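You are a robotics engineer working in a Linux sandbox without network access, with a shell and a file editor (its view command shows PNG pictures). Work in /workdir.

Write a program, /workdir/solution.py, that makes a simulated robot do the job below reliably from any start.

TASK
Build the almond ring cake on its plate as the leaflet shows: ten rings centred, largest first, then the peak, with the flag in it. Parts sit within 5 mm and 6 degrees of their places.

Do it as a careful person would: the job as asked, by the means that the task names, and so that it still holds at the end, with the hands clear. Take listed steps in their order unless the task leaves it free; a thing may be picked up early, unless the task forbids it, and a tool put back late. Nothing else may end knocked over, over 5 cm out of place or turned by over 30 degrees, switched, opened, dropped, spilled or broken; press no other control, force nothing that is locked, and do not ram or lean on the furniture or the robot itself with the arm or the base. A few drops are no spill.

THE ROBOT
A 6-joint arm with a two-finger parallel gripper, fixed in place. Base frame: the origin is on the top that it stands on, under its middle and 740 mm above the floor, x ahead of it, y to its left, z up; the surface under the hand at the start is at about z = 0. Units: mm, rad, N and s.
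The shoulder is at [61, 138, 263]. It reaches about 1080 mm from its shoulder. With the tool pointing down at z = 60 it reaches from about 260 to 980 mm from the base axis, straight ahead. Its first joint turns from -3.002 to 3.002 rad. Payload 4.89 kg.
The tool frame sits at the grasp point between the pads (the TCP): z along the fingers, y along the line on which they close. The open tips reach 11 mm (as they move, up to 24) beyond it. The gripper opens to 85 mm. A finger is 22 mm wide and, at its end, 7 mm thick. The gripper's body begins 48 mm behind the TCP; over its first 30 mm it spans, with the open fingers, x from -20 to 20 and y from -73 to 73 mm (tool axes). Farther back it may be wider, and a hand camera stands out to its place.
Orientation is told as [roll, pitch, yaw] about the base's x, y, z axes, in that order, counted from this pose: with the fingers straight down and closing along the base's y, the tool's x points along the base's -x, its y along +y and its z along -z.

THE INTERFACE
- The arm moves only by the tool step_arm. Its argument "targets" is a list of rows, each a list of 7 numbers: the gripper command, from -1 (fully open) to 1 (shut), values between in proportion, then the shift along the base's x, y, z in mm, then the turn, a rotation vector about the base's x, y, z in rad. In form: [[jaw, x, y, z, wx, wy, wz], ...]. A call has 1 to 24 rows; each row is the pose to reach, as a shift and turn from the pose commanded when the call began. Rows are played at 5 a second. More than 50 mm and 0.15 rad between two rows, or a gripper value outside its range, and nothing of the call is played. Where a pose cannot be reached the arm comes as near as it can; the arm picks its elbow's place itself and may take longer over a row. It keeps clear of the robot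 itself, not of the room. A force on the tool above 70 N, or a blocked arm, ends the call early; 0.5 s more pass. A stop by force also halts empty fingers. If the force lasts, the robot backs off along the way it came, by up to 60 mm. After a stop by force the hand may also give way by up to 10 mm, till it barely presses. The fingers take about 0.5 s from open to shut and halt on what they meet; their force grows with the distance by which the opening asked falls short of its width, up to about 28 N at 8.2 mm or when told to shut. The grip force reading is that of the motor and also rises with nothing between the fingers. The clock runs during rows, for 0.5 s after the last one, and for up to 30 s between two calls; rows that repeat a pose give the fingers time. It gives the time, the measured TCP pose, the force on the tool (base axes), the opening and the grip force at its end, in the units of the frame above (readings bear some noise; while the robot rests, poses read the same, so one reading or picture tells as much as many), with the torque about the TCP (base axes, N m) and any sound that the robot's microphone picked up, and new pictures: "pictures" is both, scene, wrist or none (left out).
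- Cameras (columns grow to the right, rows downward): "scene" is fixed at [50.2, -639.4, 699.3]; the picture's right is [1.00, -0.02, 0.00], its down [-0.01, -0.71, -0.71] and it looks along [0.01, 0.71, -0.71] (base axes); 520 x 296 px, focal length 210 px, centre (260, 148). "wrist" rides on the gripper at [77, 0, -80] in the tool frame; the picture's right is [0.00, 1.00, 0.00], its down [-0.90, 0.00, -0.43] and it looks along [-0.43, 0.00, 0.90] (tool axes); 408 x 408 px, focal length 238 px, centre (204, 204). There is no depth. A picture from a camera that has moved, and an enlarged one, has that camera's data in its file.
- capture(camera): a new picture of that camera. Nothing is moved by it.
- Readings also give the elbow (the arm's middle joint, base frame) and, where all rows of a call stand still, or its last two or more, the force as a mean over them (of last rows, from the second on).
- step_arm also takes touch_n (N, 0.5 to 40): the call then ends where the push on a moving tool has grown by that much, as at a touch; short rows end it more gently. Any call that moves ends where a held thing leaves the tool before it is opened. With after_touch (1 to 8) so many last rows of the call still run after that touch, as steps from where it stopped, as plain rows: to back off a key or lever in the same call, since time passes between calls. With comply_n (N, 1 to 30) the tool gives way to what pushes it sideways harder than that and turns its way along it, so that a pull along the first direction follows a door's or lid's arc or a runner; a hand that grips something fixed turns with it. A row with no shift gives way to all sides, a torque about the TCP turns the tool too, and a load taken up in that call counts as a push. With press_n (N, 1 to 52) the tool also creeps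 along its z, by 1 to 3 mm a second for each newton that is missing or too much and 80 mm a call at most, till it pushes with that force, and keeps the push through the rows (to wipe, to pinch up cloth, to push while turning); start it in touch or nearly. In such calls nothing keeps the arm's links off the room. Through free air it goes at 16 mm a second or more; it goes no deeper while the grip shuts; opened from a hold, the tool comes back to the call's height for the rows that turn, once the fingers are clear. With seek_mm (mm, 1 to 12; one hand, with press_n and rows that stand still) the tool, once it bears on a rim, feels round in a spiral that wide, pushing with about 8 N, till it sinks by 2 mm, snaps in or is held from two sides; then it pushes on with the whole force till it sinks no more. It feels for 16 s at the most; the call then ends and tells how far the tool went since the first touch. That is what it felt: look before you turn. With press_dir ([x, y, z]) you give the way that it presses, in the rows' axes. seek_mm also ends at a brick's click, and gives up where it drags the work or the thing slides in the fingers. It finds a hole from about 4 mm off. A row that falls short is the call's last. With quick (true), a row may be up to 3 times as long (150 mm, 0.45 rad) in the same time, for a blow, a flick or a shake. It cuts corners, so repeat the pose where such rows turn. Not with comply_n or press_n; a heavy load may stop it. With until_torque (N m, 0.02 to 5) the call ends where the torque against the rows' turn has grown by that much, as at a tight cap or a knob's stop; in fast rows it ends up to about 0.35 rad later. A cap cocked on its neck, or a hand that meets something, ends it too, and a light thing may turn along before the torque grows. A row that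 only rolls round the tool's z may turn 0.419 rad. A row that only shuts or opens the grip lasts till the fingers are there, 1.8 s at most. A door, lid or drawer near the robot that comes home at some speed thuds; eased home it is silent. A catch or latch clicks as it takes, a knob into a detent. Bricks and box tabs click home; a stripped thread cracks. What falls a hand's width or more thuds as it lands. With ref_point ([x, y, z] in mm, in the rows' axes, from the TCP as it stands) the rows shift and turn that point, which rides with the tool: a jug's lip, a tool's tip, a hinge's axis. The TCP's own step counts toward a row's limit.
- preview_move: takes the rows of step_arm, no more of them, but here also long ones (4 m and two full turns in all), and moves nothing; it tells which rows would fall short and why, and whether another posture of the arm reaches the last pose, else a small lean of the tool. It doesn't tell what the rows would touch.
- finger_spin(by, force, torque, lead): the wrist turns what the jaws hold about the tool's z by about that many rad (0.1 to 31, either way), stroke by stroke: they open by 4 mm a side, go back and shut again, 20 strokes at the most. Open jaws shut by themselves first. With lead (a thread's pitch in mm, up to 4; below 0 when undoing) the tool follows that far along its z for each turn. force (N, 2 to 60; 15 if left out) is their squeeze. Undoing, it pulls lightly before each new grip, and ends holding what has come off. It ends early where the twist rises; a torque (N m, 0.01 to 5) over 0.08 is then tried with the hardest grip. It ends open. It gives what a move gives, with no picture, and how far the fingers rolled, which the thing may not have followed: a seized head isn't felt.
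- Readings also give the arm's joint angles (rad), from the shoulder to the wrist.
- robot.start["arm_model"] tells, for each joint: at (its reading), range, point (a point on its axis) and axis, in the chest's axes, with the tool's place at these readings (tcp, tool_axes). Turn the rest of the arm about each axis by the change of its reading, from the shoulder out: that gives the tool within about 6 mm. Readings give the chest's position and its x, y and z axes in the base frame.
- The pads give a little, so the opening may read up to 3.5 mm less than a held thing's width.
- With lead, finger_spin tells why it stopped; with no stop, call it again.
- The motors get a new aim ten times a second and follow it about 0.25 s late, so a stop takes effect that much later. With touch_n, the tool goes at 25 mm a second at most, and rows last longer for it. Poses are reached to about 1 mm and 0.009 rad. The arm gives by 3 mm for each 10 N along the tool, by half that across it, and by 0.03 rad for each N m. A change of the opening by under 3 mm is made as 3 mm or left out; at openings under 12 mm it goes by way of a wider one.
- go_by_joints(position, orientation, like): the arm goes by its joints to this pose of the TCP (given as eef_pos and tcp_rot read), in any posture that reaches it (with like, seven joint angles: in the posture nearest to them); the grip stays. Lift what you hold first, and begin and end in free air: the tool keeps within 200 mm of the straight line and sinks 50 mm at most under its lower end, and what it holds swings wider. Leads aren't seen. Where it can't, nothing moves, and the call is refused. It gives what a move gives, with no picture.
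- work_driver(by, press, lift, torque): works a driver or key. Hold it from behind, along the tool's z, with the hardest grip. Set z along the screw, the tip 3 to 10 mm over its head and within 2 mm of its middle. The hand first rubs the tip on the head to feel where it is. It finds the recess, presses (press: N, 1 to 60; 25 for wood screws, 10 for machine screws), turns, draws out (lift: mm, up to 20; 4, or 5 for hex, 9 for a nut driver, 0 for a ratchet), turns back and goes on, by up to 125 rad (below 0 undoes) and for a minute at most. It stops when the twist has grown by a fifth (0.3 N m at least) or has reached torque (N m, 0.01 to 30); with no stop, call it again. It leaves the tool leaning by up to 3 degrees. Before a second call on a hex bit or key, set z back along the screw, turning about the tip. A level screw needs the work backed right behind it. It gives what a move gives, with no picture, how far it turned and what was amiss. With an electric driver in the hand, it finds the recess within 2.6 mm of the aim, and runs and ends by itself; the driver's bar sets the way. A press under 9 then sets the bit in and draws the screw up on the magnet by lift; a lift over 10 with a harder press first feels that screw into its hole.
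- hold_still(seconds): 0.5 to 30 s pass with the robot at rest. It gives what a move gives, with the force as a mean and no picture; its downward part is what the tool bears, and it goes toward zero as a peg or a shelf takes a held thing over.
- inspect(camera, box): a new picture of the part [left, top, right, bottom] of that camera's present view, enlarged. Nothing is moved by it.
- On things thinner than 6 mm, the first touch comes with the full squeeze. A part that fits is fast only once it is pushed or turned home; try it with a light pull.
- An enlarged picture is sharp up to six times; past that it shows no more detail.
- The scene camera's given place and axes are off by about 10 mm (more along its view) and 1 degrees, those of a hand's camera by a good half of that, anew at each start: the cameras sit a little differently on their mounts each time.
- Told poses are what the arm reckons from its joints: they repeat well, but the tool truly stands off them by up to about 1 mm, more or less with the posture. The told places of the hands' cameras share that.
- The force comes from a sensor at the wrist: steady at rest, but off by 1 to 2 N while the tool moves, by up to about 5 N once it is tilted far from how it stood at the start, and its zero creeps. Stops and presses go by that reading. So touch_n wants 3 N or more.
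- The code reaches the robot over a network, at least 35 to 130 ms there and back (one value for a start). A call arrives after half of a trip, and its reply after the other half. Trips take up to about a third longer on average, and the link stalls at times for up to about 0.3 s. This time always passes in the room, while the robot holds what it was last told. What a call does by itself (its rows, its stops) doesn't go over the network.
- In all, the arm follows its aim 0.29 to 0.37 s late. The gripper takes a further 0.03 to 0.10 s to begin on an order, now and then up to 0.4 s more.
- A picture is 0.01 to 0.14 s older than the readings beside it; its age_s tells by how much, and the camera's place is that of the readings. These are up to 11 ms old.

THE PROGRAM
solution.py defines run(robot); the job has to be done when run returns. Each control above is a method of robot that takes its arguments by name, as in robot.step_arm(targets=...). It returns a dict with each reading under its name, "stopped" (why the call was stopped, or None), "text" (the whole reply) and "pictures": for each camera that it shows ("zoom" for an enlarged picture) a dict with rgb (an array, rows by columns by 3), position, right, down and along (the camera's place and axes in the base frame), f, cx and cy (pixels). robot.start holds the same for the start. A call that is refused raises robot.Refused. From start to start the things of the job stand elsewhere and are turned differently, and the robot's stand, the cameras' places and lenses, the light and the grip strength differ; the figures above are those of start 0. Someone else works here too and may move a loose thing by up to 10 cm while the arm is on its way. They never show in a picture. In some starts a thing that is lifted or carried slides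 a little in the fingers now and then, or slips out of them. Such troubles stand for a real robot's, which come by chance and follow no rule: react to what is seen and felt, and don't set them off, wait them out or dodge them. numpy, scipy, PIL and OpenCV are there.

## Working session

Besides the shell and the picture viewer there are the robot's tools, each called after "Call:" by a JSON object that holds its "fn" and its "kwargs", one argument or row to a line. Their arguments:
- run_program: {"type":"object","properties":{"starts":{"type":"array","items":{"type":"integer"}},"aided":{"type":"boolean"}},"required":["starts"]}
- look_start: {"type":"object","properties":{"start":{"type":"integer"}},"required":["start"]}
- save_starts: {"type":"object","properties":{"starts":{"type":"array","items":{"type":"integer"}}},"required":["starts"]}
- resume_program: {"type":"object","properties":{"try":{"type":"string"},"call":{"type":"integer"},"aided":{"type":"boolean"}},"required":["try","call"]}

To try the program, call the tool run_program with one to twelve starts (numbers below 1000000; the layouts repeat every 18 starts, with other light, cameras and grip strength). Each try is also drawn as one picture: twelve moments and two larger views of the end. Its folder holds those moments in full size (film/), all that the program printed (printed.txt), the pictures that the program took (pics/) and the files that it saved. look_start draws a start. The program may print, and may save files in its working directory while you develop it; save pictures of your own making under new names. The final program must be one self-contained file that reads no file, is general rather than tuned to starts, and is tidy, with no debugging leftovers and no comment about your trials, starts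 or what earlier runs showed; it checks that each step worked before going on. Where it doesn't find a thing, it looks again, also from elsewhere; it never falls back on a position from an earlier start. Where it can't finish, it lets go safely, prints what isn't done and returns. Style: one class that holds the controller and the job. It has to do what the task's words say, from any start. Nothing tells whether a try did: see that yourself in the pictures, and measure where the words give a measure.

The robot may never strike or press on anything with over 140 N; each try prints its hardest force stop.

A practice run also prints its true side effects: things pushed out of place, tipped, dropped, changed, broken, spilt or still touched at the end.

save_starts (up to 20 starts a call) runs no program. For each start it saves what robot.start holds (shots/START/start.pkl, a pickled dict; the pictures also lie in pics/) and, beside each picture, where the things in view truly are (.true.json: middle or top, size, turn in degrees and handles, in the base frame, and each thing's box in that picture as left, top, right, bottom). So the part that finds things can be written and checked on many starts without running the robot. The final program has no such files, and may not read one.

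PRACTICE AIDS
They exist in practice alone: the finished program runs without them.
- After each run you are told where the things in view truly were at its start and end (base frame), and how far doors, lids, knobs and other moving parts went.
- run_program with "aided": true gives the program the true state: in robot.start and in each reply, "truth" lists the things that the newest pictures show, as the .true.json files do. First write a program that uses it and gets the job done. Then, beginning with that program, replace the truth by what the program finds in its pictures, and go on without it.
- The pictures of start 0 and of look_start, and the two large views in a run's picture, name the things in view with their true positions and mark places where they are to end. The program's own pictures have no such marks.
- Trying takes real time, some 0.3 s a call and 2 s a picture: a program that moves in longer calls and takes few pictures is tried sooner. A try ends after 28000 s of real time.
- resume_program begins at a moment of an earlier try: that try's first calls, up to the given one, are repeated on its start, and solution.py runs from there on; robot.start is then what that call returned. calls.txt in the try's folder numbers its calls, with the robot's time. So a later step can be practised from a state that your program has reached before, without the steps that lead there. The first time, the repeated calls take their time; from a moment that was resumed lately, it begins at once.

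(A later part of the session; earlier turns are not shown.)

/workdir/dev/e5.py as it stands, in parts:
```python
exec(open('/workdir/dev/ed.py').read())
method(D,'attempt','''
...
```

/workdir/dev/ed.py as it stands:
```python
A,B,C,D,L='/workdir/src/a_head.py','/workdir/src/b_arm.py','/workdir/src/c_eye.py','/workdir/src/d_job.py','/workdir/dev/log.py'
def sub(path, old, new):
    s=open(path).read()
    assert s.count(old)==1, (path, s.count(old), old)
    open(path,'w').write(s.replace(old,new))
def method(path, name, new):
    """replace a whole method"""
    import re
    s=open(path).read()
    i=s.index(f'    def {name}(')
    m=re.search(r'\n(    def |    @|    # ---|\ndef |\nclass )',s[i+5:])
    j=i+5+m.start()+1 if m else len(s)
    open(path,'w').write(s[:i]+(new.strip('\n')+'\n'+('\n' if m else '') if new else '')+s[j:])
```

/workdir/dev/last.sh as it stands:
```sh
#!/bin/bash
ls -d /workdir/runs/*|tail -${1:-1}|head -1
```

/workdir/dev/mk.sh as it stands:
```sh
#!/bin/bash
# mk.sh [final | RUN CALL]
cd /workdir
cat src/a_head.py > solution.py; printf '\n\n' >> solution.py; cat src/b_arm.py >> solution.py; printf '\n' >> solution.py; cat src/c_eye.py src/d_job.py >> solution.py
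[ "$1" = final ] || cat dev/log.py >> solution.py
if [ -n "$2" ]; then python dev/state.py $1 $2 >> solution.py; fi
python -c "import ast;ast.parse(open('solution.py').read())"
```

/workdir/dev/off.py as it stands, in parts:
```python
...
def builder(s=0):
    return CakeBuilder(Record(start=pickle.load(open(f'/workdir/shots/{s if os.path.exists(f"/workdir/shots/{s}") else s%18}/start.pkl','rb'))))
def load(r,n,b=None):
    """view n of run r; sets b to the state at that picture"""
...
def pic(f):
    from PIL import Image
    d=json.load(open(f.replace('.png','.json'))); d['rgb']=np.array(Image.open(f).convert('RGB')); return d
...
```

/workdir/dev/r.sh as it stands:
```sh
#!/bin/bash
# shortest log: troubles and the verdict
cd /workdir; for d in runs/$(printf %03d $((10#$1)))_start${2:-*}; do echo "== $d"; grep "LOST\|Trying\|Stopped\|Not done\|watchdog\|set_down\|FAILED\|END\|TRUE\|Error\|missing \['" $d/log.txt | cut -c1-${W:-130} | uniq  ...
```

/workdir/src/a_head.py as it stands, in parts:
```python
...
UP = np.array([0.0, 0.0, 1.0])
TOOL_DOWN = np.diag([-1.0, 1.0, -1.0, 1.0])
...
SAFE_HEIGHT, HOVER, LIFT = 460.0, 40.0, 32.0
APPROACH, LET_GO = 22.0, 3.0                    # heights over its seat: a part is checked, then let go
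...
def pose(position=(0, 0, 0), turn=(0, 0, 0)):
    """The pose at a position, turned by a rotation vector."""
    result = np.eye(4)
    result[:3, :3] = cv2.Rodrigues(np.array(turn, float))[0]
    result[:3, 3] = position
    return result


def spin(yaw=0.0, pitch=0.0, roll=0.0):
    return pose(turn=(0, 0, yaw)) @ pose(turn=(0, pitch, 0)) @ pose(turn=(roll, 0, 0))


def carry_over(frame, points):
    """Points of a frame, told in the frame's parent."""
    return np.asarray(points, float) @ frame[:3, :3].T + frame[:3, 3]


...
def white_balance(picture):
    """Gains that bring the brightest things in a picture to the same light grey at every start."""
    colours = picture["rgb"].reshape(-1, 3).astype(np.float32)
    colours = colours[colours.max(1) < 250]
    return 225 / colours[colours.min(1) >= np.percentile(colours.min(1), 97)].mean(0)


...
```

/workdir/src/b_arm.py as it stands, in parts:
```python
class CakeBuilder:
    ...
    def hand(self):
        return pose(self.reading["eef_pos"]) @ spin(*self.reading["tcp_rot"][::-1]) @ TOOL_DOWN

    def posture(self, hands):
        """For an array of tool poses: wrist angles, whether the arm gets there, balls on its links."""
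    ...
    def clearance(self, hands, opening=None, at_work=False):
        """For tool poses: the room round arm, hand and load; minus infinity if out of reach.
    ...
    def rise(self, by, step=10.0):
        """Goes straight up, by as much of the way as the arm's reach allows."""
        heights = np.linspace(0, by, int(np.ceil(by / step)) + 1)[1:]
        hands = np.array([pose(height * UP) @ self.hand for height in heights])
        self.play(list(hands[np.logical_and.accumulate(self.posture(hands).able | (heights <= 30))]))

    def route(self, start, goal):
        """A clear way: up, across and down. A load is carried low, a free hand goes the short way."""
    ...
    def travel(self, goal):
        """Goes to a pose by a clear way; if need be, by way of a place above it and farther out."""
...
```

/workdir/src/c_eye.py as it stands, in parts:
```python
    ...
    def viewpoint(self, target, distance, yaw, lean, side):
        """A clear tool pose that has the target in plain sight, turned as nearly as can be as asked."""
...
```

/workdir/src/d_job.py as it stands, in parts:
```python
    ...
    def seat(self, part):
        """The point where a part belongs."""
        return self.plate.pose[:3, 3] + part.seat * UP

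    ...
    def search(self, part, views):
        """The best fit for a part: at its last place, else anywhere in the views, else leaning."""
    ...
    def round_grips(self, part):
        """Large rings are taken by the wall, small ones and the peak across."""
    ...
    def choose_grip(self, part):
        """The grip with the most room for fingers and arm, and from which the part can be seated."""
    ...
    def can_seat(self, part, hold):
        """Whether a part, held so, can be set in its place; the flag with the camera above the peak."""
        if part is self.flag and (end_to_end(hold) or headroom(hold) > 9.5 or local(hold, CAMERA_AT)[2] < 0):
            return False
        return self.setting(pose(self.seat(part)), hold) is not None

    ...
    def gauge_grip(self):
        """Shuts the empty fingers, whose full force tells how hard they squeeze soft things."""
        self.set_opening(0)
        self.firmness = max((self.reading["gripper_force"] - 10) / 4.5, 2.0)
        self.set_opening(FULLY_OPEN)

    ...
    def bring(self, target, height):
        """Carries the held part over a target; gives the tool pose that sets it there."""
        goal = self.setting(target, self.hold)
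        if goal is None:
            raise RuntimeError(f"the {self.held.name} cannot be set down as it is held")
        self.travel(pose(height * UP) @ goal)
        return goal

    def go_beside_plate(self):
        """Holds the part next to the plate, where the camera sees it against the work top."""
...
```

```bash
cd /workdir; ls runs/051_start80 | head -8 | tr '\n' ' '; cat > dev/t3.py <<'E'
exec(open('/workdir/dev/off.py').read())
def setup():
    b=builder(8); b.least_swing=-np.pi
    b.plate.pose=pose((566,14,30)); b.leaflet=pose((490,166,0))@spin(np.radians(44))
    b.level=2
    for i in range(2): b.parts[i].pose=pose(b.seat(b.parts[i]))
    return b
def sethand(b,h):
    r=Rotation.from_matrix((h@TOOL_DOWN)[:3,:3]).as_euler('ZYX')[::-1]
    b.reading=dict(b.reading,eef_pos=h[:3,3],tcp_rot=r)
b=setup(); part=b.parts[2]
home=b.viewpoint(b.seat(part),240,0,0,0)
for x,y in [(185,-277),(142,-301),(110,-310),(85,-300),(100,-340),(130,-370),(185,-377),(230,-200),(230,-150),(60,-320),(260,-490),(300,-520),(1060,170),(1040,260)]:
    b=setup(); part=b.parts[2]; part.pose=pose((x,y,0)); sethand(b,home); out=[]
    for lean in ((0,.5),(0,0)):
        h=b.viewpoint(carry_over(part.pose,10*UP),150+1.5*part.radius,0.,*lean)
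        w=None if h is None else b.route(b.hand,h)
        out.append('noview' if h is None else 'noway' if w is None else f'v{b.posture(h[None]).angles[0].round(1).tolist()}')
        if w: sethand(b,h)
    try:
        g=b.choose_grip(part); b.opening=g.opening
        ok=[]; b.play=lambda way,*a,**k: sethand(b,way[-1])
        b.travel(pose(HOVER*UP)@g.hand)
        out.append(f'grip cost {g.cost:.1f} {b.posture(g.hand[None]).angles[0].round(2).tolist()}')
        sethand(b,g.hand); b.held,b.hold=part,g.hold
        b.rise(LIFT); out.append(b.can_seat(part,g.hold)); b.go_beside_plate(); b.bring(pose(b.seat(part)),APPROACH); out.append('ok')
    except RuntimeError as e: out.append(e)
    print(x,y,*out)
E
python dev/t3.py
```

```text
calls.txt film film.png log.txt pics printed.txt s0052.pkl s0067.pkl 185 -277 v[-1.7, 0.5, 0.1, 1.0] v[-1.5, 0.2, -0.1, 0.3] grip cost 0.4 [-1.43, 0.0, -0.0, -0.14] True ok
142 -301 v[-1.6, 0.5, 0.0, 1.2] v[-1.6, 0.2, -0.1, 0.3] grip cost 0.1 [-1.6, 0.0, -0.0, -0.5] True ok
110 -310 v[-1.8, 0.5, 0.0, 1.2] v[-1.7, 0.2, -0.1, 0.3] grip cost 0.1 [-1.71, 0.0, -0.0, -0.64] True ok
85 -300 v[-1.8, 0.5, 0.0, 1.2] v[-1.8, 0.2, -0.1, 0.3] grip cost 0.8 [-1.71, -0.08, -0.18, -1.16] True ok
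100 -340 v[-1.8, 0.5, 0.0, 1.2] v[-1.8, 0.2, -0.1, 0.3] grip cost 0.1 [-1.71, 0.0, -0.0, -0.38] True ok
130 -370 v[-1.7, 0.5, 0.0, 1.2] v[-1.7, 0.2, -0.0, 0.3] grip cost 0.0 [-1.61, 0.0, -0.0, -0.22] True ok
185 -377 v[-1.7, 0.5, 0.2, 0.9] v[-1.5, 0.2, -0.0, 0.3] grip cost 0.0 [-1.46, 0.0, -0.0, -0.11] True ok
230 -200 v[-1.7, 0.5, 0.2, 0.8] v[-1.2, 0.2, -0.1, 0.4] grip cost 0.1 [-1.26, 0.0, -0.0, -0.84] True ok
230 -150 v[-1.6, 0.5, 0.2, 0.9] v[-1.1, 0.2, -0.1, 0.4] grip cost 1.3 [-1.26, 0.38, 0.12, -0.29] True ok
60 -320 v[-1.7, 0.5, -0.2, 1.5] v[-1.8, 0.1, -0.1, 0.6] grip cost 0.8 [-1.77, -0.09, -0.18, -1.1] True ok
260 -490 v[-1.7, 0.4, 0.4, 0.5] v[-1.4, 0.2, -0.0, 0.2] grip cost 0.0 [-1.54, 0.0, -0.0, -0.03] True ok
300 -520 v[-1.6, 0.4, 0.4, 0.5] v[-1.3, 0.2, -0.0, 0.2] grip cost 0.0 [-1.28, 0.0, -0.0, -0.02] True ok
1060 170 v[-0.1, -0.6, 0.4, -1.3] v[0.1, -0.5, -0.1, 0.9] there is no room to grip the 120 mm ring
1040 260 v[-0.0, -0.4, 0.3, -1.3] v[0.2, -0.4, -0.0, 0.5] there is no room to grip the 120 mm ring
```

```bash
cd /workdir; cat > dev/t4.py <<'E'
exec(open('/workdir/dev/t3.py').read().split('for x,y in')[0])
b=setup(); part=b.parts[1]; b.level=1
for x,y in ((1000,150),(1020,150),(1040,150),(1060,170),(1076,129)):
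    part.pose=pose((x,y,0))
    G=list(b.round_grips(part)); H=np.array([g.hand for g in G]); P=b.posture(H)
    r=np.minimum(b.clearance(H,40,True),b.clearance(pose(HOVER*UP)@H,40,True))
    print(x,y,P.able.sum(),(r>4).sum(),np.sort(b.clearance(H,40,True))[-3:])
    try: g=b.choose_grip(part); print(g.cost,b.posture(g.hand[None]).angles)
    except RuntimeError as e: print(e)
E
python dev/t4.py
```

```text
1000 150 294 94 [13.  13.1 13.1]
2.5120985035016297 [[ 0.1 -0.3 -0.3 -0.8]]
1020 150 240 8 [4.5 4.6 4.6]
3.3919273930728924 [[ 0.1 -0.4 -0.4 -0.8]]
1040 150 162 0 [-4.4 -4.4 -4.4]
there is no room to grip the 130 mm ring
1060 170 106 0 [-15.1 -15.  -15. ]
there is no room to grip the 130 mm ring
1076 129 70 0 [-19.  -18.5 -18.5]
there is no room to grip the 130 mm ring
```

Call:
{"fn": "save_starts", "kwargs": {
  "starts": [400,401,402,403,404,405,406,407,408,409,410,411,412,413,414,415,416,417,418,419]
}}

```text
shots/400: start.pkl, pics/000_scene.true.json, pics/000_wrist.true.json
shots/401: start.pkl, pics/000_scene.true.json, pics/000_wrist.true.json
start 402: the simulator could not run this start; take another
shots/403: start.pkl, pics/000_scene.true.json, pics/000_wrist.true.json
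shots/404: start.pkl, pics/000_scene.true.json, pics/000_wrist.true.json
shots/405: start.pkl, pics/000_scene.true.json, pics/000_wrist.true.json
shots/406: start.pkl, pics/000_scene.true.json, pics/000_wrist.true.json
shots/407: start.pkl, pics/000_scene.true.json, pics/000_wrist.true.json
shots/408: start.pkl, pics/000_scene.true.json, pics/000_wrist.true.json
shots/409: start.pkl, pics/000_scene.true.json, pics/000_wrist.true.json
shots/410: start.pkl, pics/000_scene.true.json, pics/000_wrist.true.json
shots/411: start.pkl, pics/000_scene.true.json, pics/000_wrist.true.json
shots/412: start.pkl, pics/000_scene.true.json, pics/000_wrist.true.json
shots/413: start.pkl, pics/000_scene.true.json, pics/000_wrist.true.json
shots/414: start.pkl, pics/000_scene.true.json, pics/000_wrist.true.json
shots/415: start.pkl, pics/000_scene.true.json, pics/000_wrist.true.json
shots/416: start.pkl, pics/000_scene.true.json, pics/000_wrist.true.json
shots/417: start.pkl, pics/000_scene.true.json, pics/000_wrist.true.json
shots/418: start.pkl, pics/000_scene.true.json, pics/000_wrist.true.json
shots/419: start.pkl, pics/000_scene.true.json, pics/000_wrist.true.json
```

Call:
{"fn": "save_starts", "kwargs": {
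  "starts": [420,421,422,423,424,425,426,427,428,429,430,431,432,433,434,435,436,437,438,439]
}}

```text
shots/420: start.pkl, pics/000_scene.true.json, pics/000_wrist.true.json
shots/421: start.pkl, pics/000_scene.true.json, pics/000_wrist.true.json
shots/422: start.pkl, pics/000_scene.true.json, pics/000_wrist.true.json
shots/423: start.pkl, pics/000_scene.true.json, pics/000_wrist.true.json
shots/424: start.pkl, pics/000_scene.true.json, pics/000_wrist.true.json
shots/425: start.pkl, pics/000_scene.true.json, pics/000_wrist.true.json
shots/426: start.pkl, pics/000_scene.true.json, pics/000_wrist.true.json
shots/427: start.pkl, pics/000_scene.true.json, pics/000_wrist.true.json
shots/428: start.pkl, pics/000_scene.true.json, pics/000_wrist.true.json
shots/429: start.pkl, pics/000_scene.true.json, pics/000_wrist.true.json
shots/430: start.pkl, pics/000_scene.true.json, pics/000_wrist.true.json
shots/431: start.pkl, pics/000_scene.true.json, pics/000_wrist.true.json
shots/432: start.pkl, pics/000_scene.true.json, pics/000_wrist.true.json
shots/433: start.pkl, pics/000_scene.true.json, pics/000_wrist.true.json
shots/434: start.pkl, pics/000_scene.true.json, pics/000_wrist.true.json
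shots/435: start.pkl, pics/000_scene.true.json, pics/000_wrist.true.json
shots/436: start.pkl, pics/000_scene.true.json, pics/000_wrist.true.json
shots/437: start.pkl, pics/000_scene.true.json, pics/000_wrist.true.json
shots/438: start.pkl, pics/000_scene.true.json, pics/000_wrist.true.json
shots/439: start.pkl, pics/000_scene.true.json, pics/000_wrist.true.json
```

```bash
cd /workdir; cat > dev/t5.py <<'E'
exec(open('/workdir/dev/off.py').read())
S={}
for f in glob.glob('/workdir/shots/*/pics/000_wrist.png')+glob.glob('/workdir/runs/*/pics/000_wrist.png'):
    s=int(f.split('/')[3].split('start')[-1]); 
    if s in S and 'runs' in f: continue
    if 'runs' in f and not os.path.exists(f.replace('000_wrist.png','000_scene.png')): continue
    p=pic(f); g=white_balance(p); rgb=p['rgb'].astype(np.float32); gr=rgb.mean(2)
    res=gr-cv2.medianBlur(p['rgb'],3).astype(np.float32).mean(2); noise=np.median(abs(gr-cv2.GaussianBlur(gr,(0,0),1.)))
    gx=np.hypot(cv2.Sobel(gr,-1,1,0),cv2.Sobel(gr,-1,0,1))/8; g2=cv2.GaussianBlur(gr,(0,0),1.5); gx2=np.hypot(cv2.Sobel(g2,-1,1,0),cv2.Sobel(g2,-1,0,1))/8
    S[s]=(g.mean(),g[2]/g[0],(rgb.min(2)>248).mean(),noise,np.percentile(gx,99.5)/np.percentile(gx2,99.5),np.median(gr),f)
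tried=set(int(d.split('start')[-1]) for d in glob.glob('/workdir/runs/*'))
for i,n in enumerate(('gain','warm','clip','noise','sharp','median')):
    o=sorted(S,key=lambda s:S[s][i]); f=lambda L:' '.join(f"{s}{'*'*(s in tried)}:{S[s][i]:.2f}" for s in L)
    print(n,f(o[:6]),'...',f(o[-6:]))
print(len(S))
E
python dev/t5.py
```

```text
gain 434:0.92 408:0.92 104:0.92 107:0.93 118:0.93 416:0.93 ... 419:1.20 111:1.21 256*:1.21 29*:1.22 237*:1.23 110:1.24
warm 404:0.88 48*:0.91 411:0.92 77*:0.93 119:0.94 101:0.95 ... 102:1.18 7*:1.18 417:1.19 117:1.23 33*:1.26 313*:1.29
clip 417:0.00 108:0.00 102:0.00 8*:0.00 5*:0.00 418:0.00 ... 107:0.04 408:0.04 118:0.06 88*:0.07 403:0.13 36*:0.19
noise 417:0.64 21*:0.82 7*:0.82 415:0.86 294*:0.86 275*:0.89 ... 420:2.02 109:2.03 11*:2.05 28*:2.06 48*:2.09 428:2.36
sharp 7*:1.52 417:1.55 313*:1.57 415:1.62 400:1.69 432:1.69 ... 332*:2.82 113:2.82 428:2.83 412:2.87 180*:2.90 102:2.95
median 8*:68.33 29*:71.67 110:72.00 108:74.00 407:75.67 60*:75.67 ... 417:167.33 57*:167.67 66*:190.33 403:190.67 36*:197.33 104:199.33
114
```

```bash
cd /workdir; dev/mk.sh
```

```text
(no output)
```

Call:
{"fn": "run_program", "kwargs": {
  "starts": [294,218,403,104,417,404,428,110],
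  "aided": true
}}

```text
start 294: the program ran to its end; ended at 761 s after 375 calls; force stops 0; side effects: none; picture: runs/065_start294/film.png
truly, at the start (base frame, mm): footed cake plate middle [601.0, -85.0, 15.0], turned 46.0 degrees; almond ring middle [366.0, -439.0, 16.0], turned -81.0 degrees; almond ring middle [931.0, 90.0, 16.0], turned 24.0 degrees; almond ring middle [246.0, -261.0, 16.0], turned 41.0 degrees; almond ring middle [532.0, -335.0, 16.0], turned -8.0 degrees; almond ring middle [790.0, -16.0, 16.0], turned 45.0 degrees; almond ring middle [834.0, 211.0, 16.0], turned -147.0 degrees; almond ring middle [739.0, 138.0, 16.0], turned 45.0 degrees; almond ring middle [462.0, -194.0, 16.0], turned -147.0 degrees; almond ring middle [390.0, -115.0, 16.0], turned -102.0 degrees; almond ring middle [692.0, 46.0, 16.0], turned 45.0 degrees; almond peak middle [675.0, 216.0, 21.0], turned 45.0 degrees; cake flag middle [631.0, 115.0, 12.0], turned -91.0 degrees; ring cake leaflet middle [376.0, 169.0, 133.0], turned 46.0 degrees; right cooling board middle [781.0, 131.0, 14.0], turned 45.0 degrees
truly, at the end (base frame, mm): footed cake plate middle [601.0, -85.0, 15.0], turned 46.0 degrees; almond ring middle [600.0, -86.0, 38.0], turned -41.0 degrees; almond ring middle [601.0, -85.0, 54.0], turned -46.0 degrees; almond ring middle [600.0, -86.0, 70.0], turned 61.0 degrees; almond ring middle [601.0, -86.0, 86.0], turned 12.0 degrees; almond ring middle [601.0, -85.0, 102.0], turned 34.0 degrees; almond ring middle [602.0, -87.0, 118.0], turned -169.0 degrees; almond ring middle [601.0, -86.0, 134.0], turned 24.0 degrees; almond ring middle [601.0, -86.0, 150.0], turned -126.0 degrees; almond ring middle [601.0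, -86.0, 166.0], turned -83.0 degrees; almond ring middle [600.0, -85.0, 182.0], turned 19.0 degrees; almond peak middle [600.0, -86.0, 203.0], turned 26.0 degrees; cake flag middle [588.0, -92.0, 229.0], turned -153.0 degrees; ring cake leaflet middle [377.0, 165.0, 133.0], turned 44.0 degrees

start 218: the program ran to its end; ended at 850 s after 415 calls; force stops 0; side effects: none; picture: runs/065_start218/film.png
truly, at the start (base frame, mm): footed cake plate middle [600.0, 50.0, 15.0], turned 126.0 degrees; almond ring middle [403.0, -399.0, 14.0], turned 118.0 degrees; almond ring middle [972.0, 195.0, 16.0], turned 44.0 degrees; almond ring middle [322.0, -194.0, 16.0], turned 45.0 degrees; almond ring middle [583.0, -209.0, 16.0], turned 45.0 degrees; almond ring middle [883.0, 76.0, 16.0], turned -141.0 degrees; almond ring middle [872.0, 333.0, 16.0], turned -125.0 degrees; almond ring middle [816.0, 174.0, 16.0], turned -134.0 degrees; almond ring middle [467.0, -148.0, 16.0], turned 45.0 degrees; almond ring middle [424.0, -65.0, 16.0], turned 30.0 degrees; almond ring middle [754.0, 125.0, 16.0], turned 44.0 degrees; almond peak middle [781.0, 271.0, 21.0], turned -39.0 degrees; cake flag middle [1002.0, 302.0, 7.0], turned 107.0 degrees; ring cake leaflet middle [410.0, 208.0, 133.0], turned 42.0 degrees; right cooling board middle [846.0, 208.0, 14.0], turned 44.0 degrees
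truly, at the end (base frame, mm): footed cake plate middle [600.0, 50.0, 15.0], turned 126.0 degrees; almond ring middle [600.0, 49.0, 38.0], turned 167.0 degrees; almond ring middle [599.0, 49.0, 54.0], turned -49.0 degrees; almond ring middle [601.0, 49.0, 70.0], turned 65.0 degrees; almond ring middle [600.0, 49.0, 86.0], turned 75.0 degrees; almond ring middle [600.0, 50.0, 102.0], turned -152.0 degrees; almond ring middle [600.0, 49.0, 118.0], turned -145.0 degrees; almond ring middle [600.0, 49.0, 134.0], turned -144.0 degrees; almond ring middle [600.0, 49.0, 150.0], turned 65.0 degrees; almond ring middle [600.0, 49.0, 166.0], turned 50.0 degrees; almond ring middle [600.0, 49.0, 182.0], turned 45.0 degrees; almond peak middle [601.0, 50.0, 203.0], turned -59.0 degrees; cake flag middle [592.0, 40.0, 229.0], turned -133.0 degrees; ring cake leaflet middle [411.0, 204.0, 133.0], turned 42.0 degrees

start 403: the program ran to its end; ended at 813 s after 386 calls; force stops 0; side effects: none; picture: runs/065_start403/film.png
truly, at the start (base frame, mm): footed cake plate middle [558.0, 10.0, 15.0], turned 40.0 degrees; almond ring middle [441.0, -380.0, 16.0], turned -161.0 degrees; almond ring middle [942.0, 111.0, 16.0], turned -144.0 degrees; almond ring middle [224.0, -282.0, 15.0], turned -167.0 degrees; almond ring middle [598.0, -245.0, 16.0], turned 79.0 degrees; almond ring middle [833.0, 19.0, 16.0], turned 48.0 degrees; almond ring middle [803.0, 315.0, 16.0], turned 48.0 degrees; almond ring middle [757.0, 182.0, 16.0], turned -129.0 degrees; almond ring middle [470.0, -176.0, 16.0], turned -134.0 degrees; almond ring middle [351.0, -77.0, 16.0], turned 126.0 degrees; almond ring middle [732.0, 76.0, 16.0], turned 48.0 degrees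; almond peak middle [708.0, 246.0, 21.0], turned 48.0 degrees; cake flag middle [682.0, 154.0, 12.0], turned -43.0 degrees; ring cake leaflet middle [360.0, 174.0, 133.0], turned 44.0 degrees; blue t-shirt middle [588.0, 622.0, 37.0], its own corners (two of the hem, then the upper outer ends) [[630.0, 643.0, 5.0], [595.0, 601.0, 5.0], [532.0, 539.0, 5.0], [584.0, 691.0, 5.0]], the middle of its top edge [566.0, 602.0, 61.0], 19% lying open; washing basin middle [590.0, 612.0, 43.0], turned 45.0 degrees
truly, at the end (base frame, mm): footed cake plate middle [558.0, 10.0, 15.0], turned 40.0 degrees; almond ring middle [559.0, 11.0, 38.0], turned -131.0 degrees; almond ring middle [558.0, 10.0, 54.0], turned -144.0 degrees; almond ring middle [558.0, 11.0, 70.0], turned -137.0 degrees; almond ring middle [558.0, 11.0, 86.0], turned 99.0 degrees; almond ring middle [558.0, 11.0, 102.0], turned 47.0 degrees; almond ring middle [559.0, 10.0, 118.0], turned 27.0 degrees; almond ring middle [559.0, 10.0, 134.0], turned -140.0 degrees; almond ring middle [558.0, 10.0, 150.0], turned -105.0 degrees; almond ring middle [559.0, 10.0, 166.0], turned 157.0 degrees; almond ring middle [559.0, 11.0, 182.0], turned 36.0 degrees; almond peak middle [559.0, 11.0, 203.0], turned 28.0 degrees; cake flag middle [549.0, 1.0, 229.0], turned -135.0 degrees; ring cake leaflet middle [361.0, 174.0, 133.0], turned 42.0 degrees

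start 104: the program ran to its end; ended at 732 s after 348 calls; force stops 0; side effects: none; picture: runs/065_start104/film.png
truly, at the start (base frame, mm): footed cake plate middle [555.0, 19.0, 15.0], turned 46.0 degrees; almond ring middle [409.0, -426.0, 15.0], turned -37.0 degrees; almond ring middle [975.0, 155.0, 16.0], turned 12.0 degrees; almond ring middle [226.0, -275.0, 15.0], turned -148.0 degrees; almond ring middle [560.0, -270.0, 16.0], turned -164.0 degrees; almond ring middle [825.0, 19.0, 16.0], turned 45.0 degrees; almond ring middle [835.0, 269.0, 16.0], turned -34.0 degrees; almond ring middle [774.0, 173.0, 16.0], turned 45.0 degrees; almond ring middle [462.0, -129.0, 16.0], turned 152.0 degrees; almond ring middle [342.0, -76.0, 16.0], turned 41.0 degrees; almond ring middle [694.0, 115.0, 16.0], turned -105.0 degrees; almond peak middle [711.0, 251.0, 21.0], turned 45.0 degrees; cake flag middle [661.0, 187.0, 42.0], turned 45.0 degrees; ring cake leaflet middle [375.0, 168.0, 133.0], turned 46.0 degrees; blue t-shirt middle [588.0, 622.0, 37.0], its own corners (two of the hem, then the upper outer ends) [[630.0, 643.0, 5.0], [595.0, 601.0, 5.0], [532.0, 539.0, 5.0], [584.0, 691.0, 5.0]], the middle of its top edge [566.0, 602.0, 61.0], 19% lying open; washing basin middle [590.0, 612.0, 43.0], turned 45.0 degrees
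truly, at the end (base frame, mm): footed cake plate middle [555.0, 19.0, 15.0], turned 46.0 degrees; almond ring middle [554.0, 19.0, 38.0], turned 14.0 degrees; almond ring middle [555.0, 20.0, 54.0], turned -77.0 degrees; almond ring middle [554.0, 20.0, 70.0], turned -119.0 degrees; almond ring middle [556.0, 19.0, 86.0], turned -145.0 degrees; almond ring middle [556.0, 20.0, 102.0], turned 44.0 degrees; almond ring middle [555.0, 20.0, 118.0], turned -54.0 degrees; almond ring middle [555.0, 20.0, 134.0], turned 35.0 degrees; almond ring middle [555.0, 19.0, 150.0], turned 170.0 degrees; almond ring middle [555.0, 19.0, 166.0], turned 73.0 degrees; almond ring middle [554.0, 20.0, 182.0], turned 155.0 degrees; almond peak middle [554.0, 20.0, 203.0], turned 25.0 degrees; cake flag middle [569.0, 18.0, 229.0], turned -10.0 degrees; ring cake leaflet middle [375.0, 167.0, 133.0], turned 47.0 degrees

start 417: the program ran to its end; ended at 776 s after 378 calls; force stops 0; side effects: none; picture: runs/065_start417/film.png
truly, at the start (base frame, mm): footed cake plate middle [557.0, 6.0, 15.0], turned 39.0 degrees; almond ring middle [368.0, -384.0, 16.0], turned 92.0 degrees; almond ring middle [935.0, 194.0, 16.0], turned -161.0 degrees; almond ring middle [185.0, -277.0, 14.0], turned -61.0 degrees; almond ring middle [541.0, -278.0, 16.0], turned -80.0 degrees; almond ring middle [834.0, 33.0, 16.0], turned -107.0 degrees; almond ring middle [827.0, 307.0, 16.0], turned 40.0 degrees; almond ring middle [780.0, 168.0, 16.0], turned 40.0 degrees; almond ring middle [408.0, -188.0, 16.0], turned 45.0 degrees; almond ring middle [362.0, -70.0, 16.0], turned 59.0 degrees; almond ring middle [720.0, 102.0, 16.0], turned 50.0 degrees; almond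 peak middle [696.0, 202.0, 21.0], turned -54.0 degrees; cake flag middle [699.0, 121.0, 22.0], turned -14.0 degrees; ring cake leaflet middle [385.0, 199.0, 133.0], turned 50.0 degrees; blue t-shirt middle [588.0, 622.0, 37.0], its own corners (two of the hem, then the upper outer ends) [[630.0, 643.0, 5.0], [595.0, 601.0, 5.0], [532.0, 539.0, 5.0], [584.0, 691.0, 5.0]], the middle of its top edge [566.0, 602.0, 61.0], 19% lying open; washing basin middle [590.0, 612.0, 43.0], turned 45.0 degrees
truly, at the end (base frame, mm): footed cake plate middle [557.0, 6.0, 15.0], turned 39.0 degrees; almond ring middle [557.0, 6.0, 38.0], turned 142.0 degrees; almond ring middle [556.0, 6.0, 54.0], turned 119.0 degrees; almond ring middle [557.0, 5.0, 70.0], turned -30.0 degrees; almond ring middle [557.0, 6.0, 86.0], turned -60.0 degrees; almond ring middle [558.0, 6.0, 102.0], turned -116.0 degrees; almond ring middle [557.0, 7.0, 118.0], turned 20.0 degrees; almond ring middle [556.0, 6.0, 134.0], turned 30.0 degrees; almond ring middle [558.0, 6.0, 150.0], turned 65.0 degrees; almond ring middle [558.0, 6.0, 166.0], turned 88.0 degrees; almond ring middle [557.0, 6.0, 182.0], turned 40.0 degrees; almond peak middle [558.0, 7.0, 203.0], turned -65.0 degrees; cake flag middle [548.0, -3.0, 229.0], turned -132.0 degrees; ring cake leaflet middle [386.0, 198.0, 133.0], turned 50.0 degrees

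start 404: the program ran to its end; ended at 841 s after 394 calls; force stops 0; side effects: none; picture: runs/065_start404/film.png
truly, at the start (base frame, mm): footed cake plate middle [566.0, 14.0, 15.0], turned 45.0 degrees; almond ring middle [392.0, -420.0, 16.0], turned 156.0 degrees; almond ring middle [924.0, 150.0, 16.0], turned 50.0 degrees; almond ring middle [205.0, -274.0, 14.0], turned 145.0 degrees; almond ring middle [577.0, -275.0, 16.0], turned -165.0 degrees; almond ring middle [853.0, 7.0, 16.0], turned 152.0 degrees; almond ring middle [805.0, 313.0, 16.0], turned 49.0 degrees; almond ring middle [783.0, 168.0, 16.0], turned 49.0 degrees; almond ring middle [446.0, -176.0, 16.0], turned 158.0 degrees; almond ring middle [419.0, -48.0, 16.0], turned -54.0 degrees; almond ring middle [708.0, 122.0, 16.0], turned 154.0 degrees; almond peak middle [713.0, 241.0, 21.0], turned 49.0 degrees; cake flag middle [888.0, 274.0, 12.0], turned -138.0 degrees; ring cake leaflet middle [421.0, 236.0, 133.0], turned 44.0 degrees; right cooling board middle [826.0, 164.0, 14.0], turned 49.0 degrees
truly, at the end (base frame, mm): footed cake plate middle [566.0, 14.0, 15.0], turned 45.0 degrees; almond ring middle [566.0, 15.0, 38.0], turned -174.0 degrees; almond ring middle [566.0, 15.0, 54.0], turned -10.0 degrees; almond ring middle [565.0, 14.0, 70.0], turned 175.0 degrees; almond ring middle [565.0, 15.0, 86.0], turned -151.0 degrees; almond ring middle [566.0, 15.0, 102.0], turned 152.0 degrees; almond ring middle [565.0, 14.0, 118.0], turned 31.0 degrees; almond ring middle [565.0, 14.0, 134.0], turned 40.0 degrees; almond ring middle [565.0, 13.0, 150.0], turned 179.0 degrees; almond ring middle [566.0, 14.0, 166.0], turned -39.0 degrees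; almond ring middle [565.0, 14.0, 182.0], turned 143.0 degrees; almond peak middle [566.0, 16.0, 203.0], turned 30.0 degrees; cake flag middle [553.0, 10.0, 229.0], turned -158.0 degrees; ring cake leaflet middle [423.0, 235.0, 133.0], turned 45.0 degrees

start 428: the program ran to its end; ended at 740 s after 348 calls; force stops 0; side effects: none; picture: runs/065_start428/film.png
truly, at the start (base frame, mm): footed cake plate middle [555.0, 19.0, 15.0], turned 46.0 degrees; almond ring middle [409.0, -426.0, 15.0], turned -37.0 degrees; almond ring middle [975.0, 155.0, 16.0], turned 12.0 degrees; almond ring middle [226.0, -275.0, 15.0], turned -148.0 degrees; almond ring middle [560.0, -270.0, 16.0], turned -164.0 degrees; almond ring middle [825.0, 19.0, 16.0], turned 45.0 degrees; almond ring middle [835.0, 270.0, 16.0], turned -34.0 degrees; almond ring middle [774.0, 174.0, 16.0], turned 45.0 degrees; almond ring middle [462.0, -129.0, 16.0], turned 152.0 degrees; almond ring middle [342.0, -76.0, 16.0], turned 41.0 degrees; almond ring middle [694.0, 115.0, 16.0], turned -105.0 degrees; almond peak middle [711.0, 251.0, 21.0], turned 45.0 degrees; cake flag middle [661.0, 187.0, 42.0], turned 45.0 degrees; ring cake leaflet middle [375.0, 168.0, 133.0], turned 47.0 degrees; right cooling board middle [817.0, 166.0, 14.0], turned 45.0 degrees
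truly, at the end (base frame, mm): footed cake plate middle [555.0, 19.0, 15.0], turned 46.0 degrees; almond ring middle [554.0, 20.0, 38.0], turned 14.0 degrees; almond ring middle [555.0, 20.0, 54.0], turned -77.0 degrees; almond ring middle [555.0, 20.0, 70.0], turned -90.0 degrees; almond ring middle [556.0, 19.0, 86.0], turned -145.0 degrees; almond ring middle [556.0, 19.0, 102.0], turned 45.0 degrees; almond ring middle [555.0, 20.0, 118.0], turned -54.0 degrees; almond ring middle [555.0, 20.0, 134.0], turned 35.0 degrees; almond ring middle [556.0, 20.0, 150.0], turned 171.0 degrees; almond ring middle [555.0, 19.0, 166.0], turned 72.0 degrees; almond ring middle [555.0, 19.0, 182.0], turned -125.0 degrees; almond peak middle [554.0, 20.0, 203.0], turned 26.0 degrees; cake flag middle [569.0, 17.0, 228.0], turned -10.0 degrees; ring cake leaflet middle [375.0, 167.0, 133.0], turned 47.0 degrees

start 110: the program ran to its end; ended at 807 s after 401 calls; force stops 0; side effects: none; picture: runs/065_start110/film.png
truly, at the start (base frame, mm): footed cake plate middle [600.0, 50.0, 15.0], turned 126.0 degrees; almond ring middle [403.0, -399.0, 14.0], turned 118.0 degrees; almond ring middle [972.0, 196.0, 16.0], turned 44.0 degrees; almond ring middle [322.0, -194.0, 16.0], turned 45.0 degrees; almond ring middle [583.0, -208.0, 16.0], turned 45.0 degrees; almond ring middle [883.0, 77.0, 16.0], turned -141.0 degrees; almond ring middle [872.0, 333.0, 16.0], turned -125.0 degrees; almond ring middle [816.0, 175.0, 16.0], turned -134.0 degrees; almond ring middle [467.0, -148.0, 16.0], turned 45.0 degrees; almond ring middle [424.0, -65.0, 16.0], turned 30.0 degrees; almond ring middle [754.0, 125.0, 16.0], turned 44.0 degrees; almond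 peak middle [780.0, 272.0, 21.0], turned -39.0 degrees; cake flag middle [1002.0, 303.0, 7.0], turned 107.0 degrees; ring cake leaflet middle [410.0, 208.0, 133.0], turned 42.0 degrees; right cooling board middle [846.0, 209.0, 14.0], turned 44.0 degrees
truly, at the end (base frame, mm): footed cake plate middle [600.0, 50.0, 15.0], turned 126.0 degrees; almond ring middle [600.0, 49.0, 38.0], turned 148.0 degrees; almond ring middle [600.0, 50.0, 54.0], turned -47.0 degrees; almond ring middle [599.0, 49.0, 70.0], turned 65.0 degrees; almond ring middle [601.0, 49.0, 86.0], turned 66.0 degrees; almond ring middle [601.0, 49.0, 102.0], turned -152.0 degrees; almond ring middle [600.0, 49.0, 118.0], turned -145.0 degrees; almond ring middle [600.0, 50.0, 134.0], turned -144.0 degrees; almond ring middle [598.0, 51.0, 150.0], turned 75.0 degrees; almond ring middle [600.0, 50.0, 166.0], turned 50.0 degrees; almond ring middle [600.0, 49.0, 182.0], turned 45.0 degrees; almond peak middle [600.0, 50.0, 203.0], turned -59.0 degrees; cake flag middle [591.0, 40.0, 229.0], turned -135.0 degrees; ring cake leaflet middle [414.0, 206.0, 133.0], turned 43.0 degrees
```

```bash
cd /workdir; dev/r.sh 65; cat dev/sq.py; python dev/sq.py 65
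```

```text
== runs/065_start104
[732s p125 c347] END level 12 cpu 28
TRUE off/z/tilt 1/0/0 1/0/0 1/0/0 1/0/0 1/0/0 1/0/0 1/0/0 0/0/0 0/0/0 1/0/0 1/0/0 1/0/3
== runs/065_start110
Trying again: the 100 mm ring has moved.
Trying again: something is in the way of the fingers at the flag.
[807s p141 c400] END level 12 cpu 33
TRUE off/z/tilt 1/0/0 0/0/0 1/0/0 1/0/0 1/0/0 1/0/0 0/0/0 2/0/0 0/0/0 1/0/0 0/0/0 1/0/0
== runs/065_start218
[182s p30 c84]   LOST 130 mm ring [916.4, 195.6, 65.8] stopped in row 6: the held thing left the tool; the commanded pose is now t
Trying again: the 130 mm ring slipped out of the fingers.
Trying again: the 110 mm ring has moved.
Trying again: the 110 mm ring has slid in the fingers.
Trying again: something is in the way of the fingers at the flag.
[850s p146 c414] END level 12 cpu 33
TRUE off/z/tilt 1/0/0 1/0/0 1/0/0 1/0/0 0/0/0 1/0/0 1/0/0 1/0/0 1/0/0 1/0/0 1/0/0 2/0/0
== runs/065_start294
Trying again: the 120 mm ring has moved.
Trying again: the 50 mm ring has slid in the fingers.
[761s p135 c374] END level 12 cpu 32
TRUE off/z/tilt 1/0/0 0/0/0 1/0/0 1/0/0 0/0/0 2/0/0 1/0/0 1/0/0 1/0/0 1/0/0 1/0/0 1/0/0
== runs/065_start403
Trying again: the 50 mm ring has moved.
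[813s p138 c385] END level 12 cpu 32
TRUE off/z/tilt 1/0/0 0/0/0 1/0/0 1/0/0 1/0/0 1/0/0 1/0/0 0/0/0 1/0/0 1/0/0 1/0/0 2/0/0
== runs/065_start404
[281s p46 c130]   LOST 110 mm ring [533.4, -179.8, 66.6] stopped in row 7: the held thing left the tool; the commanded pose is now
Trying again: the 110 mm ring slipped out of the fingers.
Trying again: the 60 mm ring has slid in the fingers.
[841s p141 c393] END level 12 cpu 32
TRUE off/z/tilt 1/0/0 1/0/0 1/0/0 1/0/0 1/0/0 1/0/0 1/0/0 1/0/0 0/0/0 1/0/0 2/0/0 1/0/0
== runs/065_start417
[776s p133 c377] END level 12 cpu 35
TRUE off/z/tilt 0/0/0 1/0/0 1/0/0 0/0/0 1/0/0 1/0/0 1/0/0 1/0/0 1/0/0 0/0/0 1/0/0 2/0/0
== runs/065_start428
[740s p125 c347] END level 12 cpu 28
TRUE off/z/tilt 1/0/0 1/0/0 1/0/0 1/0/0 1/0/0 1/0/0 1/0/0 1/0/0 0/0/0 0/0/0 1/0/0 1/-1/3
import re,glob,os,sys,numpy as np
rows=[]
for run in sys.argv[1:]:
  for d in sorted(glob.glob(f'/workdir/runs/{int(run):03d}_start*')):
    f=d+'/log.txt' if os.path.exists(d+'/log.txt') else d+'/printed.txt'
    T={int(l.split()[0]):float(l.split()[1]) for l in open(d+'/calls.txt') if l[0].isdigit()}
    for l in open(f):
        m=re.search(r' c(\d+)\]   squeeze w([\d.]+) asked ([\d.]+) ([\d.]+) \[(.*)\]',l)
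        if not m or float(m[2])<14: continue
        c=int(m[1]); F=eval('['+m[5]+']'); n=len(F)
        dt=[T[c-2*(n-1-i)]-T[c-2*(n-1-i)-1] for i in range(n)]
        do=[T[c-2*(n-1-i)-1]-T[c-2*(n-1-i)-2] for i in range(1,n)]
        rows.append((os.path.basename(d),float(m[2]),F,dt,do))
for d in sorted({r[0] for r in rows}):
    print(d[:3],d[9:],' | '.join(' '.join(f'{f}@{t:.1f}' for f,t in zip(r[2],r[3])) for r in rows if r[0]==d))
065 104 10.5@1.4 | 11.5@1.3 | 8.2@1.3 | 8.3@1.4 | 8.8@1.3 | 6.6@1.4 | 7.8@1.4 | 7.3@1.3 | 8.5@1.3 | 10.1@1.3 | 11.3@1.3
065 110 15.3@1.3 | 6.2@1.2 | 6.3@1.2 | 9.9@1.3 | 8.5@1.3 | 9.1@1.3 | 7.2@1.2 | 1.0@2.1 4.1@1.3 5.5@1.3 | 7.0@1.3 | 7.0@1.3 | 10.5@1.2
065 218 15.3@1.3 | 9.0@1.3 | 9.5@1.3 | 5.6@1.3 | 7.1@1.3 | 6.2@1.3 | 9.6@1.3 | 9.1@1.3 | 6.8@1.4 | 8.9@1.6 | 7.0@1.3 | 10.6@1.3
065 294 16.2@1.2 | 15.4@1.9 | 15.2@1.9 | 14.9@1.3 | 12.3@1.2 | 11.0@1.2 | 10.7@1.8 | 14.5@1.9 | 14.7@1.8 | 15.1@1.9 | 16.3@1.2
065 403 15.2@1.3 | 7.2@1.4 | 9.9@1.3 | 10.0@1.3 | 10.0@1.4 | 10.0@1.3 | 9.7@1.4 | 8.3@1.3 | 13.4@1.6 | 11.1@2.0 | 12.6@2.0
065 404 13.0@1.4 | 10.8@1.3 | 8.6@1.4 | 6.7@1.3 | 6.5@1.3 | 8.3@1.3 | 7.0@1.4 | 7.5@1.5 | 8.5@1.3 | 9.2@1.3 | 8.8@1.3 | 11.9@1.4
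065 417 14.6@1.2 | 14.5@1.2 | 10.4@1.3 | 10.4@1.3 | 6.9@1.3 | 8.6@1.8 | 9.9@1.8 | 6.8@1.3 | 11.3@1.2 | 10.4@1.3 | 8.6@1.3
065 428 12.1@1.4 | 12.8@1.3 | 10.7@1.3 | 7.4@1.8 | 7.5@1.4 | 6.8@1.3 | 7.1@1.3 | 7.8@1.3 | 9.8@1.5 | 10.6@1.3 | 10.1@1.3
```

```bash
cd /workdir; for s in 110 218 294 104; do grep -h "squeeze" runs/065_start$s/log.txt | sed 's/.*squeeze//' | tr '\n' '|'; python - <<E
import pickle,glob
print('firm',pickle.load(open(sorted(glob.glob('runs/065_start$s/s0*.pkl'))[0],'rb'))['firmness'])
E
done; grep -B8 -A8 "in the way" runs/065_start110/log.txt | cut -c1-200
```

```text
 w18.2 asked 15.2 17.9 [15.3]| w18.3 asked 15.4 17.1 [6.2]| w18.4 asked 15.7 17.1 [6.3]| w18.6 asked 16.0 18.5 [9.9]| w18.9 asked 16.4 18.5 [8.5]| w19.3 asked 16.8 18.8 [9.1]| w19.8 asked 17.5 19.6 [7.2]| w70.0 asked 61.6 62.7 [1.0, 4.1, 5.5]| w60.0 asked 54.3 56.3 [7.0]| w50.0 asked 44.3 46.5 [7.0]| w38.0 asked 32.3 34.7 [10.5]| w4.0 asked 0.0 3.9 [34.6]| w13.0 asked 7.3 12.9 [23.1]| w13.0 asked 7.3 12.9 [23.3]|firm 4.7555555555555555
 w18.2 asked 15.2 18.0 [15.3]| w18.3 asked 15.4 17.3 [9.0]| w18.3 asked 15.4 17.6 [9.5]| w18.4 asked 15.7 17.3 [5.6]| w18.6 asked 16.0 17.6 [7.1]| w18.9 asked 16.4 18.0 [6.2]| w19.3 asked 16.9 18.7 [9.6]| w19.8 asked 17.5 19.3 [9.1]| w70.0 asked 64.4 66.4 [6.8]| w60.0 asked 54.4 56.0 [8.9]| w50.0 asked 44.4 46.4 [7.0]| w38.0 asked 32.4 34.4 [10.6]| w4.0 asked 0.0 4.0 [34.4]| w13.0 asked 7.4 12.8 [22.9]| w13.0 asked 7.4 12.8 [22.5]|firm 4.822222222222222
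 w18.2 asked 13.9 18.1 [16.2]| w18.3 asked 14.1 18.4 [15.4]| w18.4 asked 14.4 18.4 [15.2]| w18.6 asked 14.7 18.4 [14.9]| w18.9 asked 15.1 18.4 [12.3]| w19.3 asked 15.6 18.9 [11.0]| w19.8 asked 16.2 19.2 [10.7]| w70.0 asked 63.1 67.2 [14.5]| w60.0 asked 53.1 56.4 [14.7]| w50.0 asked 43.1 47.2 [15.1]| w38.0 asked 31.1 35.1 [16.3]| w13.0 asked 6.1 12.7 [18.7]| w13.0 asked 6.1 12.7 [18.5]|firm 2.466666666666667
 w18.2 asked 14.7 17.9 [10.5]| w18.3 asked 14.9 18.2 [11.5]| w18.4 asked 15.2 18.2 [8.2]| w18.6 asked 15.5 18.2 [8.3]| w18.9 asked 15.9 18.6 [8.8]| w19.3 asked 16.4 18.6 [6.6]| w19.8 asked 17.0 19.8 [7.8]| w70.0 asked 63.9 66.9 [7.3]| w60.0 asked 53.9 57.8 [8.5]| w50.0 asked 43.9 47.5 [10.1]| w38.0 asked 31.9 35.7 [11.3]| w13.0 asked 6.9 12.9 [17.4]|firm 3.533333333333333
[556s p107 c289]   squeeze w38.0 asked 32.3 34.7 [10.5]
[560s p108 c292]   hold same n1 share 0.92/48 [663.5 158.7  51.8] t0.7 err[-0.5  0.7  0.8] T1 | was 0.2 err[-1.   0.5  0.2] T1 F 10.6
[565s p109 c294]   hover same [599.9  48.7 224.8] t0.2 err[-0.1  0.7 -0.2] T1
[580s p112 c302] look peak n1 share 0.98/107 [599.8  48.8 202.7] t0.2 err[-0.2 -0.2 -0.3] T0 seat-off [ 0.  -0.4 -0.2]
[591s p114 c307] look flag n1 share 0.99/240 [1001.5  302.1    7. ] t98.8 err[-0.5 -0.9  0. ] T99 seat-off 
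[591s p114 c307]   holder None
[591s p114 c307]   grip flag cost 3.0 angles [  7.8 -31.1   5.1   8.3] room 8
[596s p115 c310]   lower left 3.8 [0.5 0.6 3.8] F [0.6, 1.5, 0.0] stopped in row 12: the force on the tool
Trying again: something is in the way of the fingers at the flag.
[607s p117 c315] look flag n1 share 0.98/240 [1001.3  301.7    7. ] t98.3 err[-0.7 -0.3  0. ] T99 seat-off 
[607s p117 c315]   holder None
[607s p117 c315]   grip flag cost 5.3 angles [  8.  -22.6   3.7   8.8] room 14
[612s p118 c318]   lower left 0.0 [ 0.4  0.1 -0.1] F [-0.2, 0.9, -0.6] 
[613s p118 c319]   squeeze w4.0 asked 0.0 3.9 [34.6]
[615s p119 c321]   hold same n19 share 0.20/8 [1005.5  304.4   35.4] t97.3 err[ 3.5  2.4 -2.6] T99 | was 98.2 err[-0.9 -0.3  0.7] T99 F 34.8
[621s p120 c323]   hold same n19 share 0.17/7 [831.8 175.3  36.6] t91.8 err[-0.2  0.3  0.6] T93 | was 92.5 err[-0.3  0.1  0.3] T93 F 35.0
[636s p122 c330] look flag n1 share 0.98/250 [834.2 175.6  13.1] t90.1 err[ 0.2 -1.4  1.1] T90 seat-off 
```

```bash
cd /workdir; cat > dev/t6.py <<'E'
import re,glob,pickle,numpy as np
np.set_printoptions(precision=1,suppress=True,linewidth=200)
for d in sorted(glob.glob('/workdir/runs/065_start*')):
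    fm=pickle.load(open(sorted(glob.glob(d+'/s0*.pkl'))[0],'rb'))['firmness']
    W=[];A=[];Fl=[]
    for l in open(d+'/log.txt'):
        m=re.search(r'squeeze w([\d.]+) asked ([\d.]+) ([\d.]+) \[(.*)\]',l)
        if m:
            w,a,o=map(float,m.groups()[:3]); F=eval('['+m[4]+']')
            (W if 14<w<30 else A if w>30 else Fl).append((w-a,o-a,F[-1],len(F)))
    W=np.array(W);A=np.array(A)
    print(d[-3:],f'Fmax {fm*4.5+10:.0f} wall N/mm {np.median(W[:,2]/W[:,1]):.1f} F',np.percentile(W[:,2],[0,50,100]),f'| across short {A[0,0]:.1f} N/mm',A[:,2]/A[:,1],A[:,2])
E
python dev/t6.py
```

```text
104 Fmax 26 wall N/mm 3.1 F [ 6.6  8.3 11.5] | across short 6.1 N/mm [2.4 2.2 2.8 3. ] [ 7.3  8.5 10.1 11.3]
110 Fmax 31 wall N/mm 4.0 F [ 6.2  8.5 15.3] | across short 8.4 N/mm [5.  3.5 3.2 4.4] [ 5.5  7.   7.  10.5]
218 Fmax 32 wall N/mm 4.6 F [ 5.6  9.1 15.3] | across short 5.6 N/mm [3.4 5.6 3.5 5.3] [ 6.8  8.9  7.  10.6]
294 Fmax 21 wall N/mm 3.7 F [10.7 14.9 16.2] | across short 6.9 N/mm [3.5 4.5 3.7 4.1] [14.5 14.7 15.1 16.3]
403 Fmax 24 wall N/mm 3.7 F [ 7.2 10.  15.2] | across short 6.4 N/mm [3.6 3.4 2.8 3.1] [ 8.3 13.4 11.1 12.6]
404 Fmax 35 wall N/mm 4.0 F [ 6.5  7.9 13. ] | across short 5.5 N/mm [2.7 3.  3.8 3.8] [ 8.5  9.2  8.8 11.9]
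417 Fmax 35 wall N/mm 5.2 F [ 6.9 10.4 14.6] | across short 5.5 N/mm [4.5 3.6 3.7 4.8] [ 6.8 11.3 10.4  8.6]
428 Fmax 30 wall N/mm 3.2 F [ 6.8  7.5 12.8] | across short 5.7 N/mm [3.2 3.4 3.3 3.6] [ 7.8  9.8 10.6 10.1]
```

```bash
cd /workdir; cat > dev/e1.py <<'E'
exec(open('/workdir/dev/ed.py').read())
sub(D,'max((self.reading["gripper_force"] - 10) / 4.5, 2.0)','max(self.reading["gripper_force"] / 8, 2.0)')
E
python dev/e1.py; dev/mk.sh
```

```text
(no output)
```

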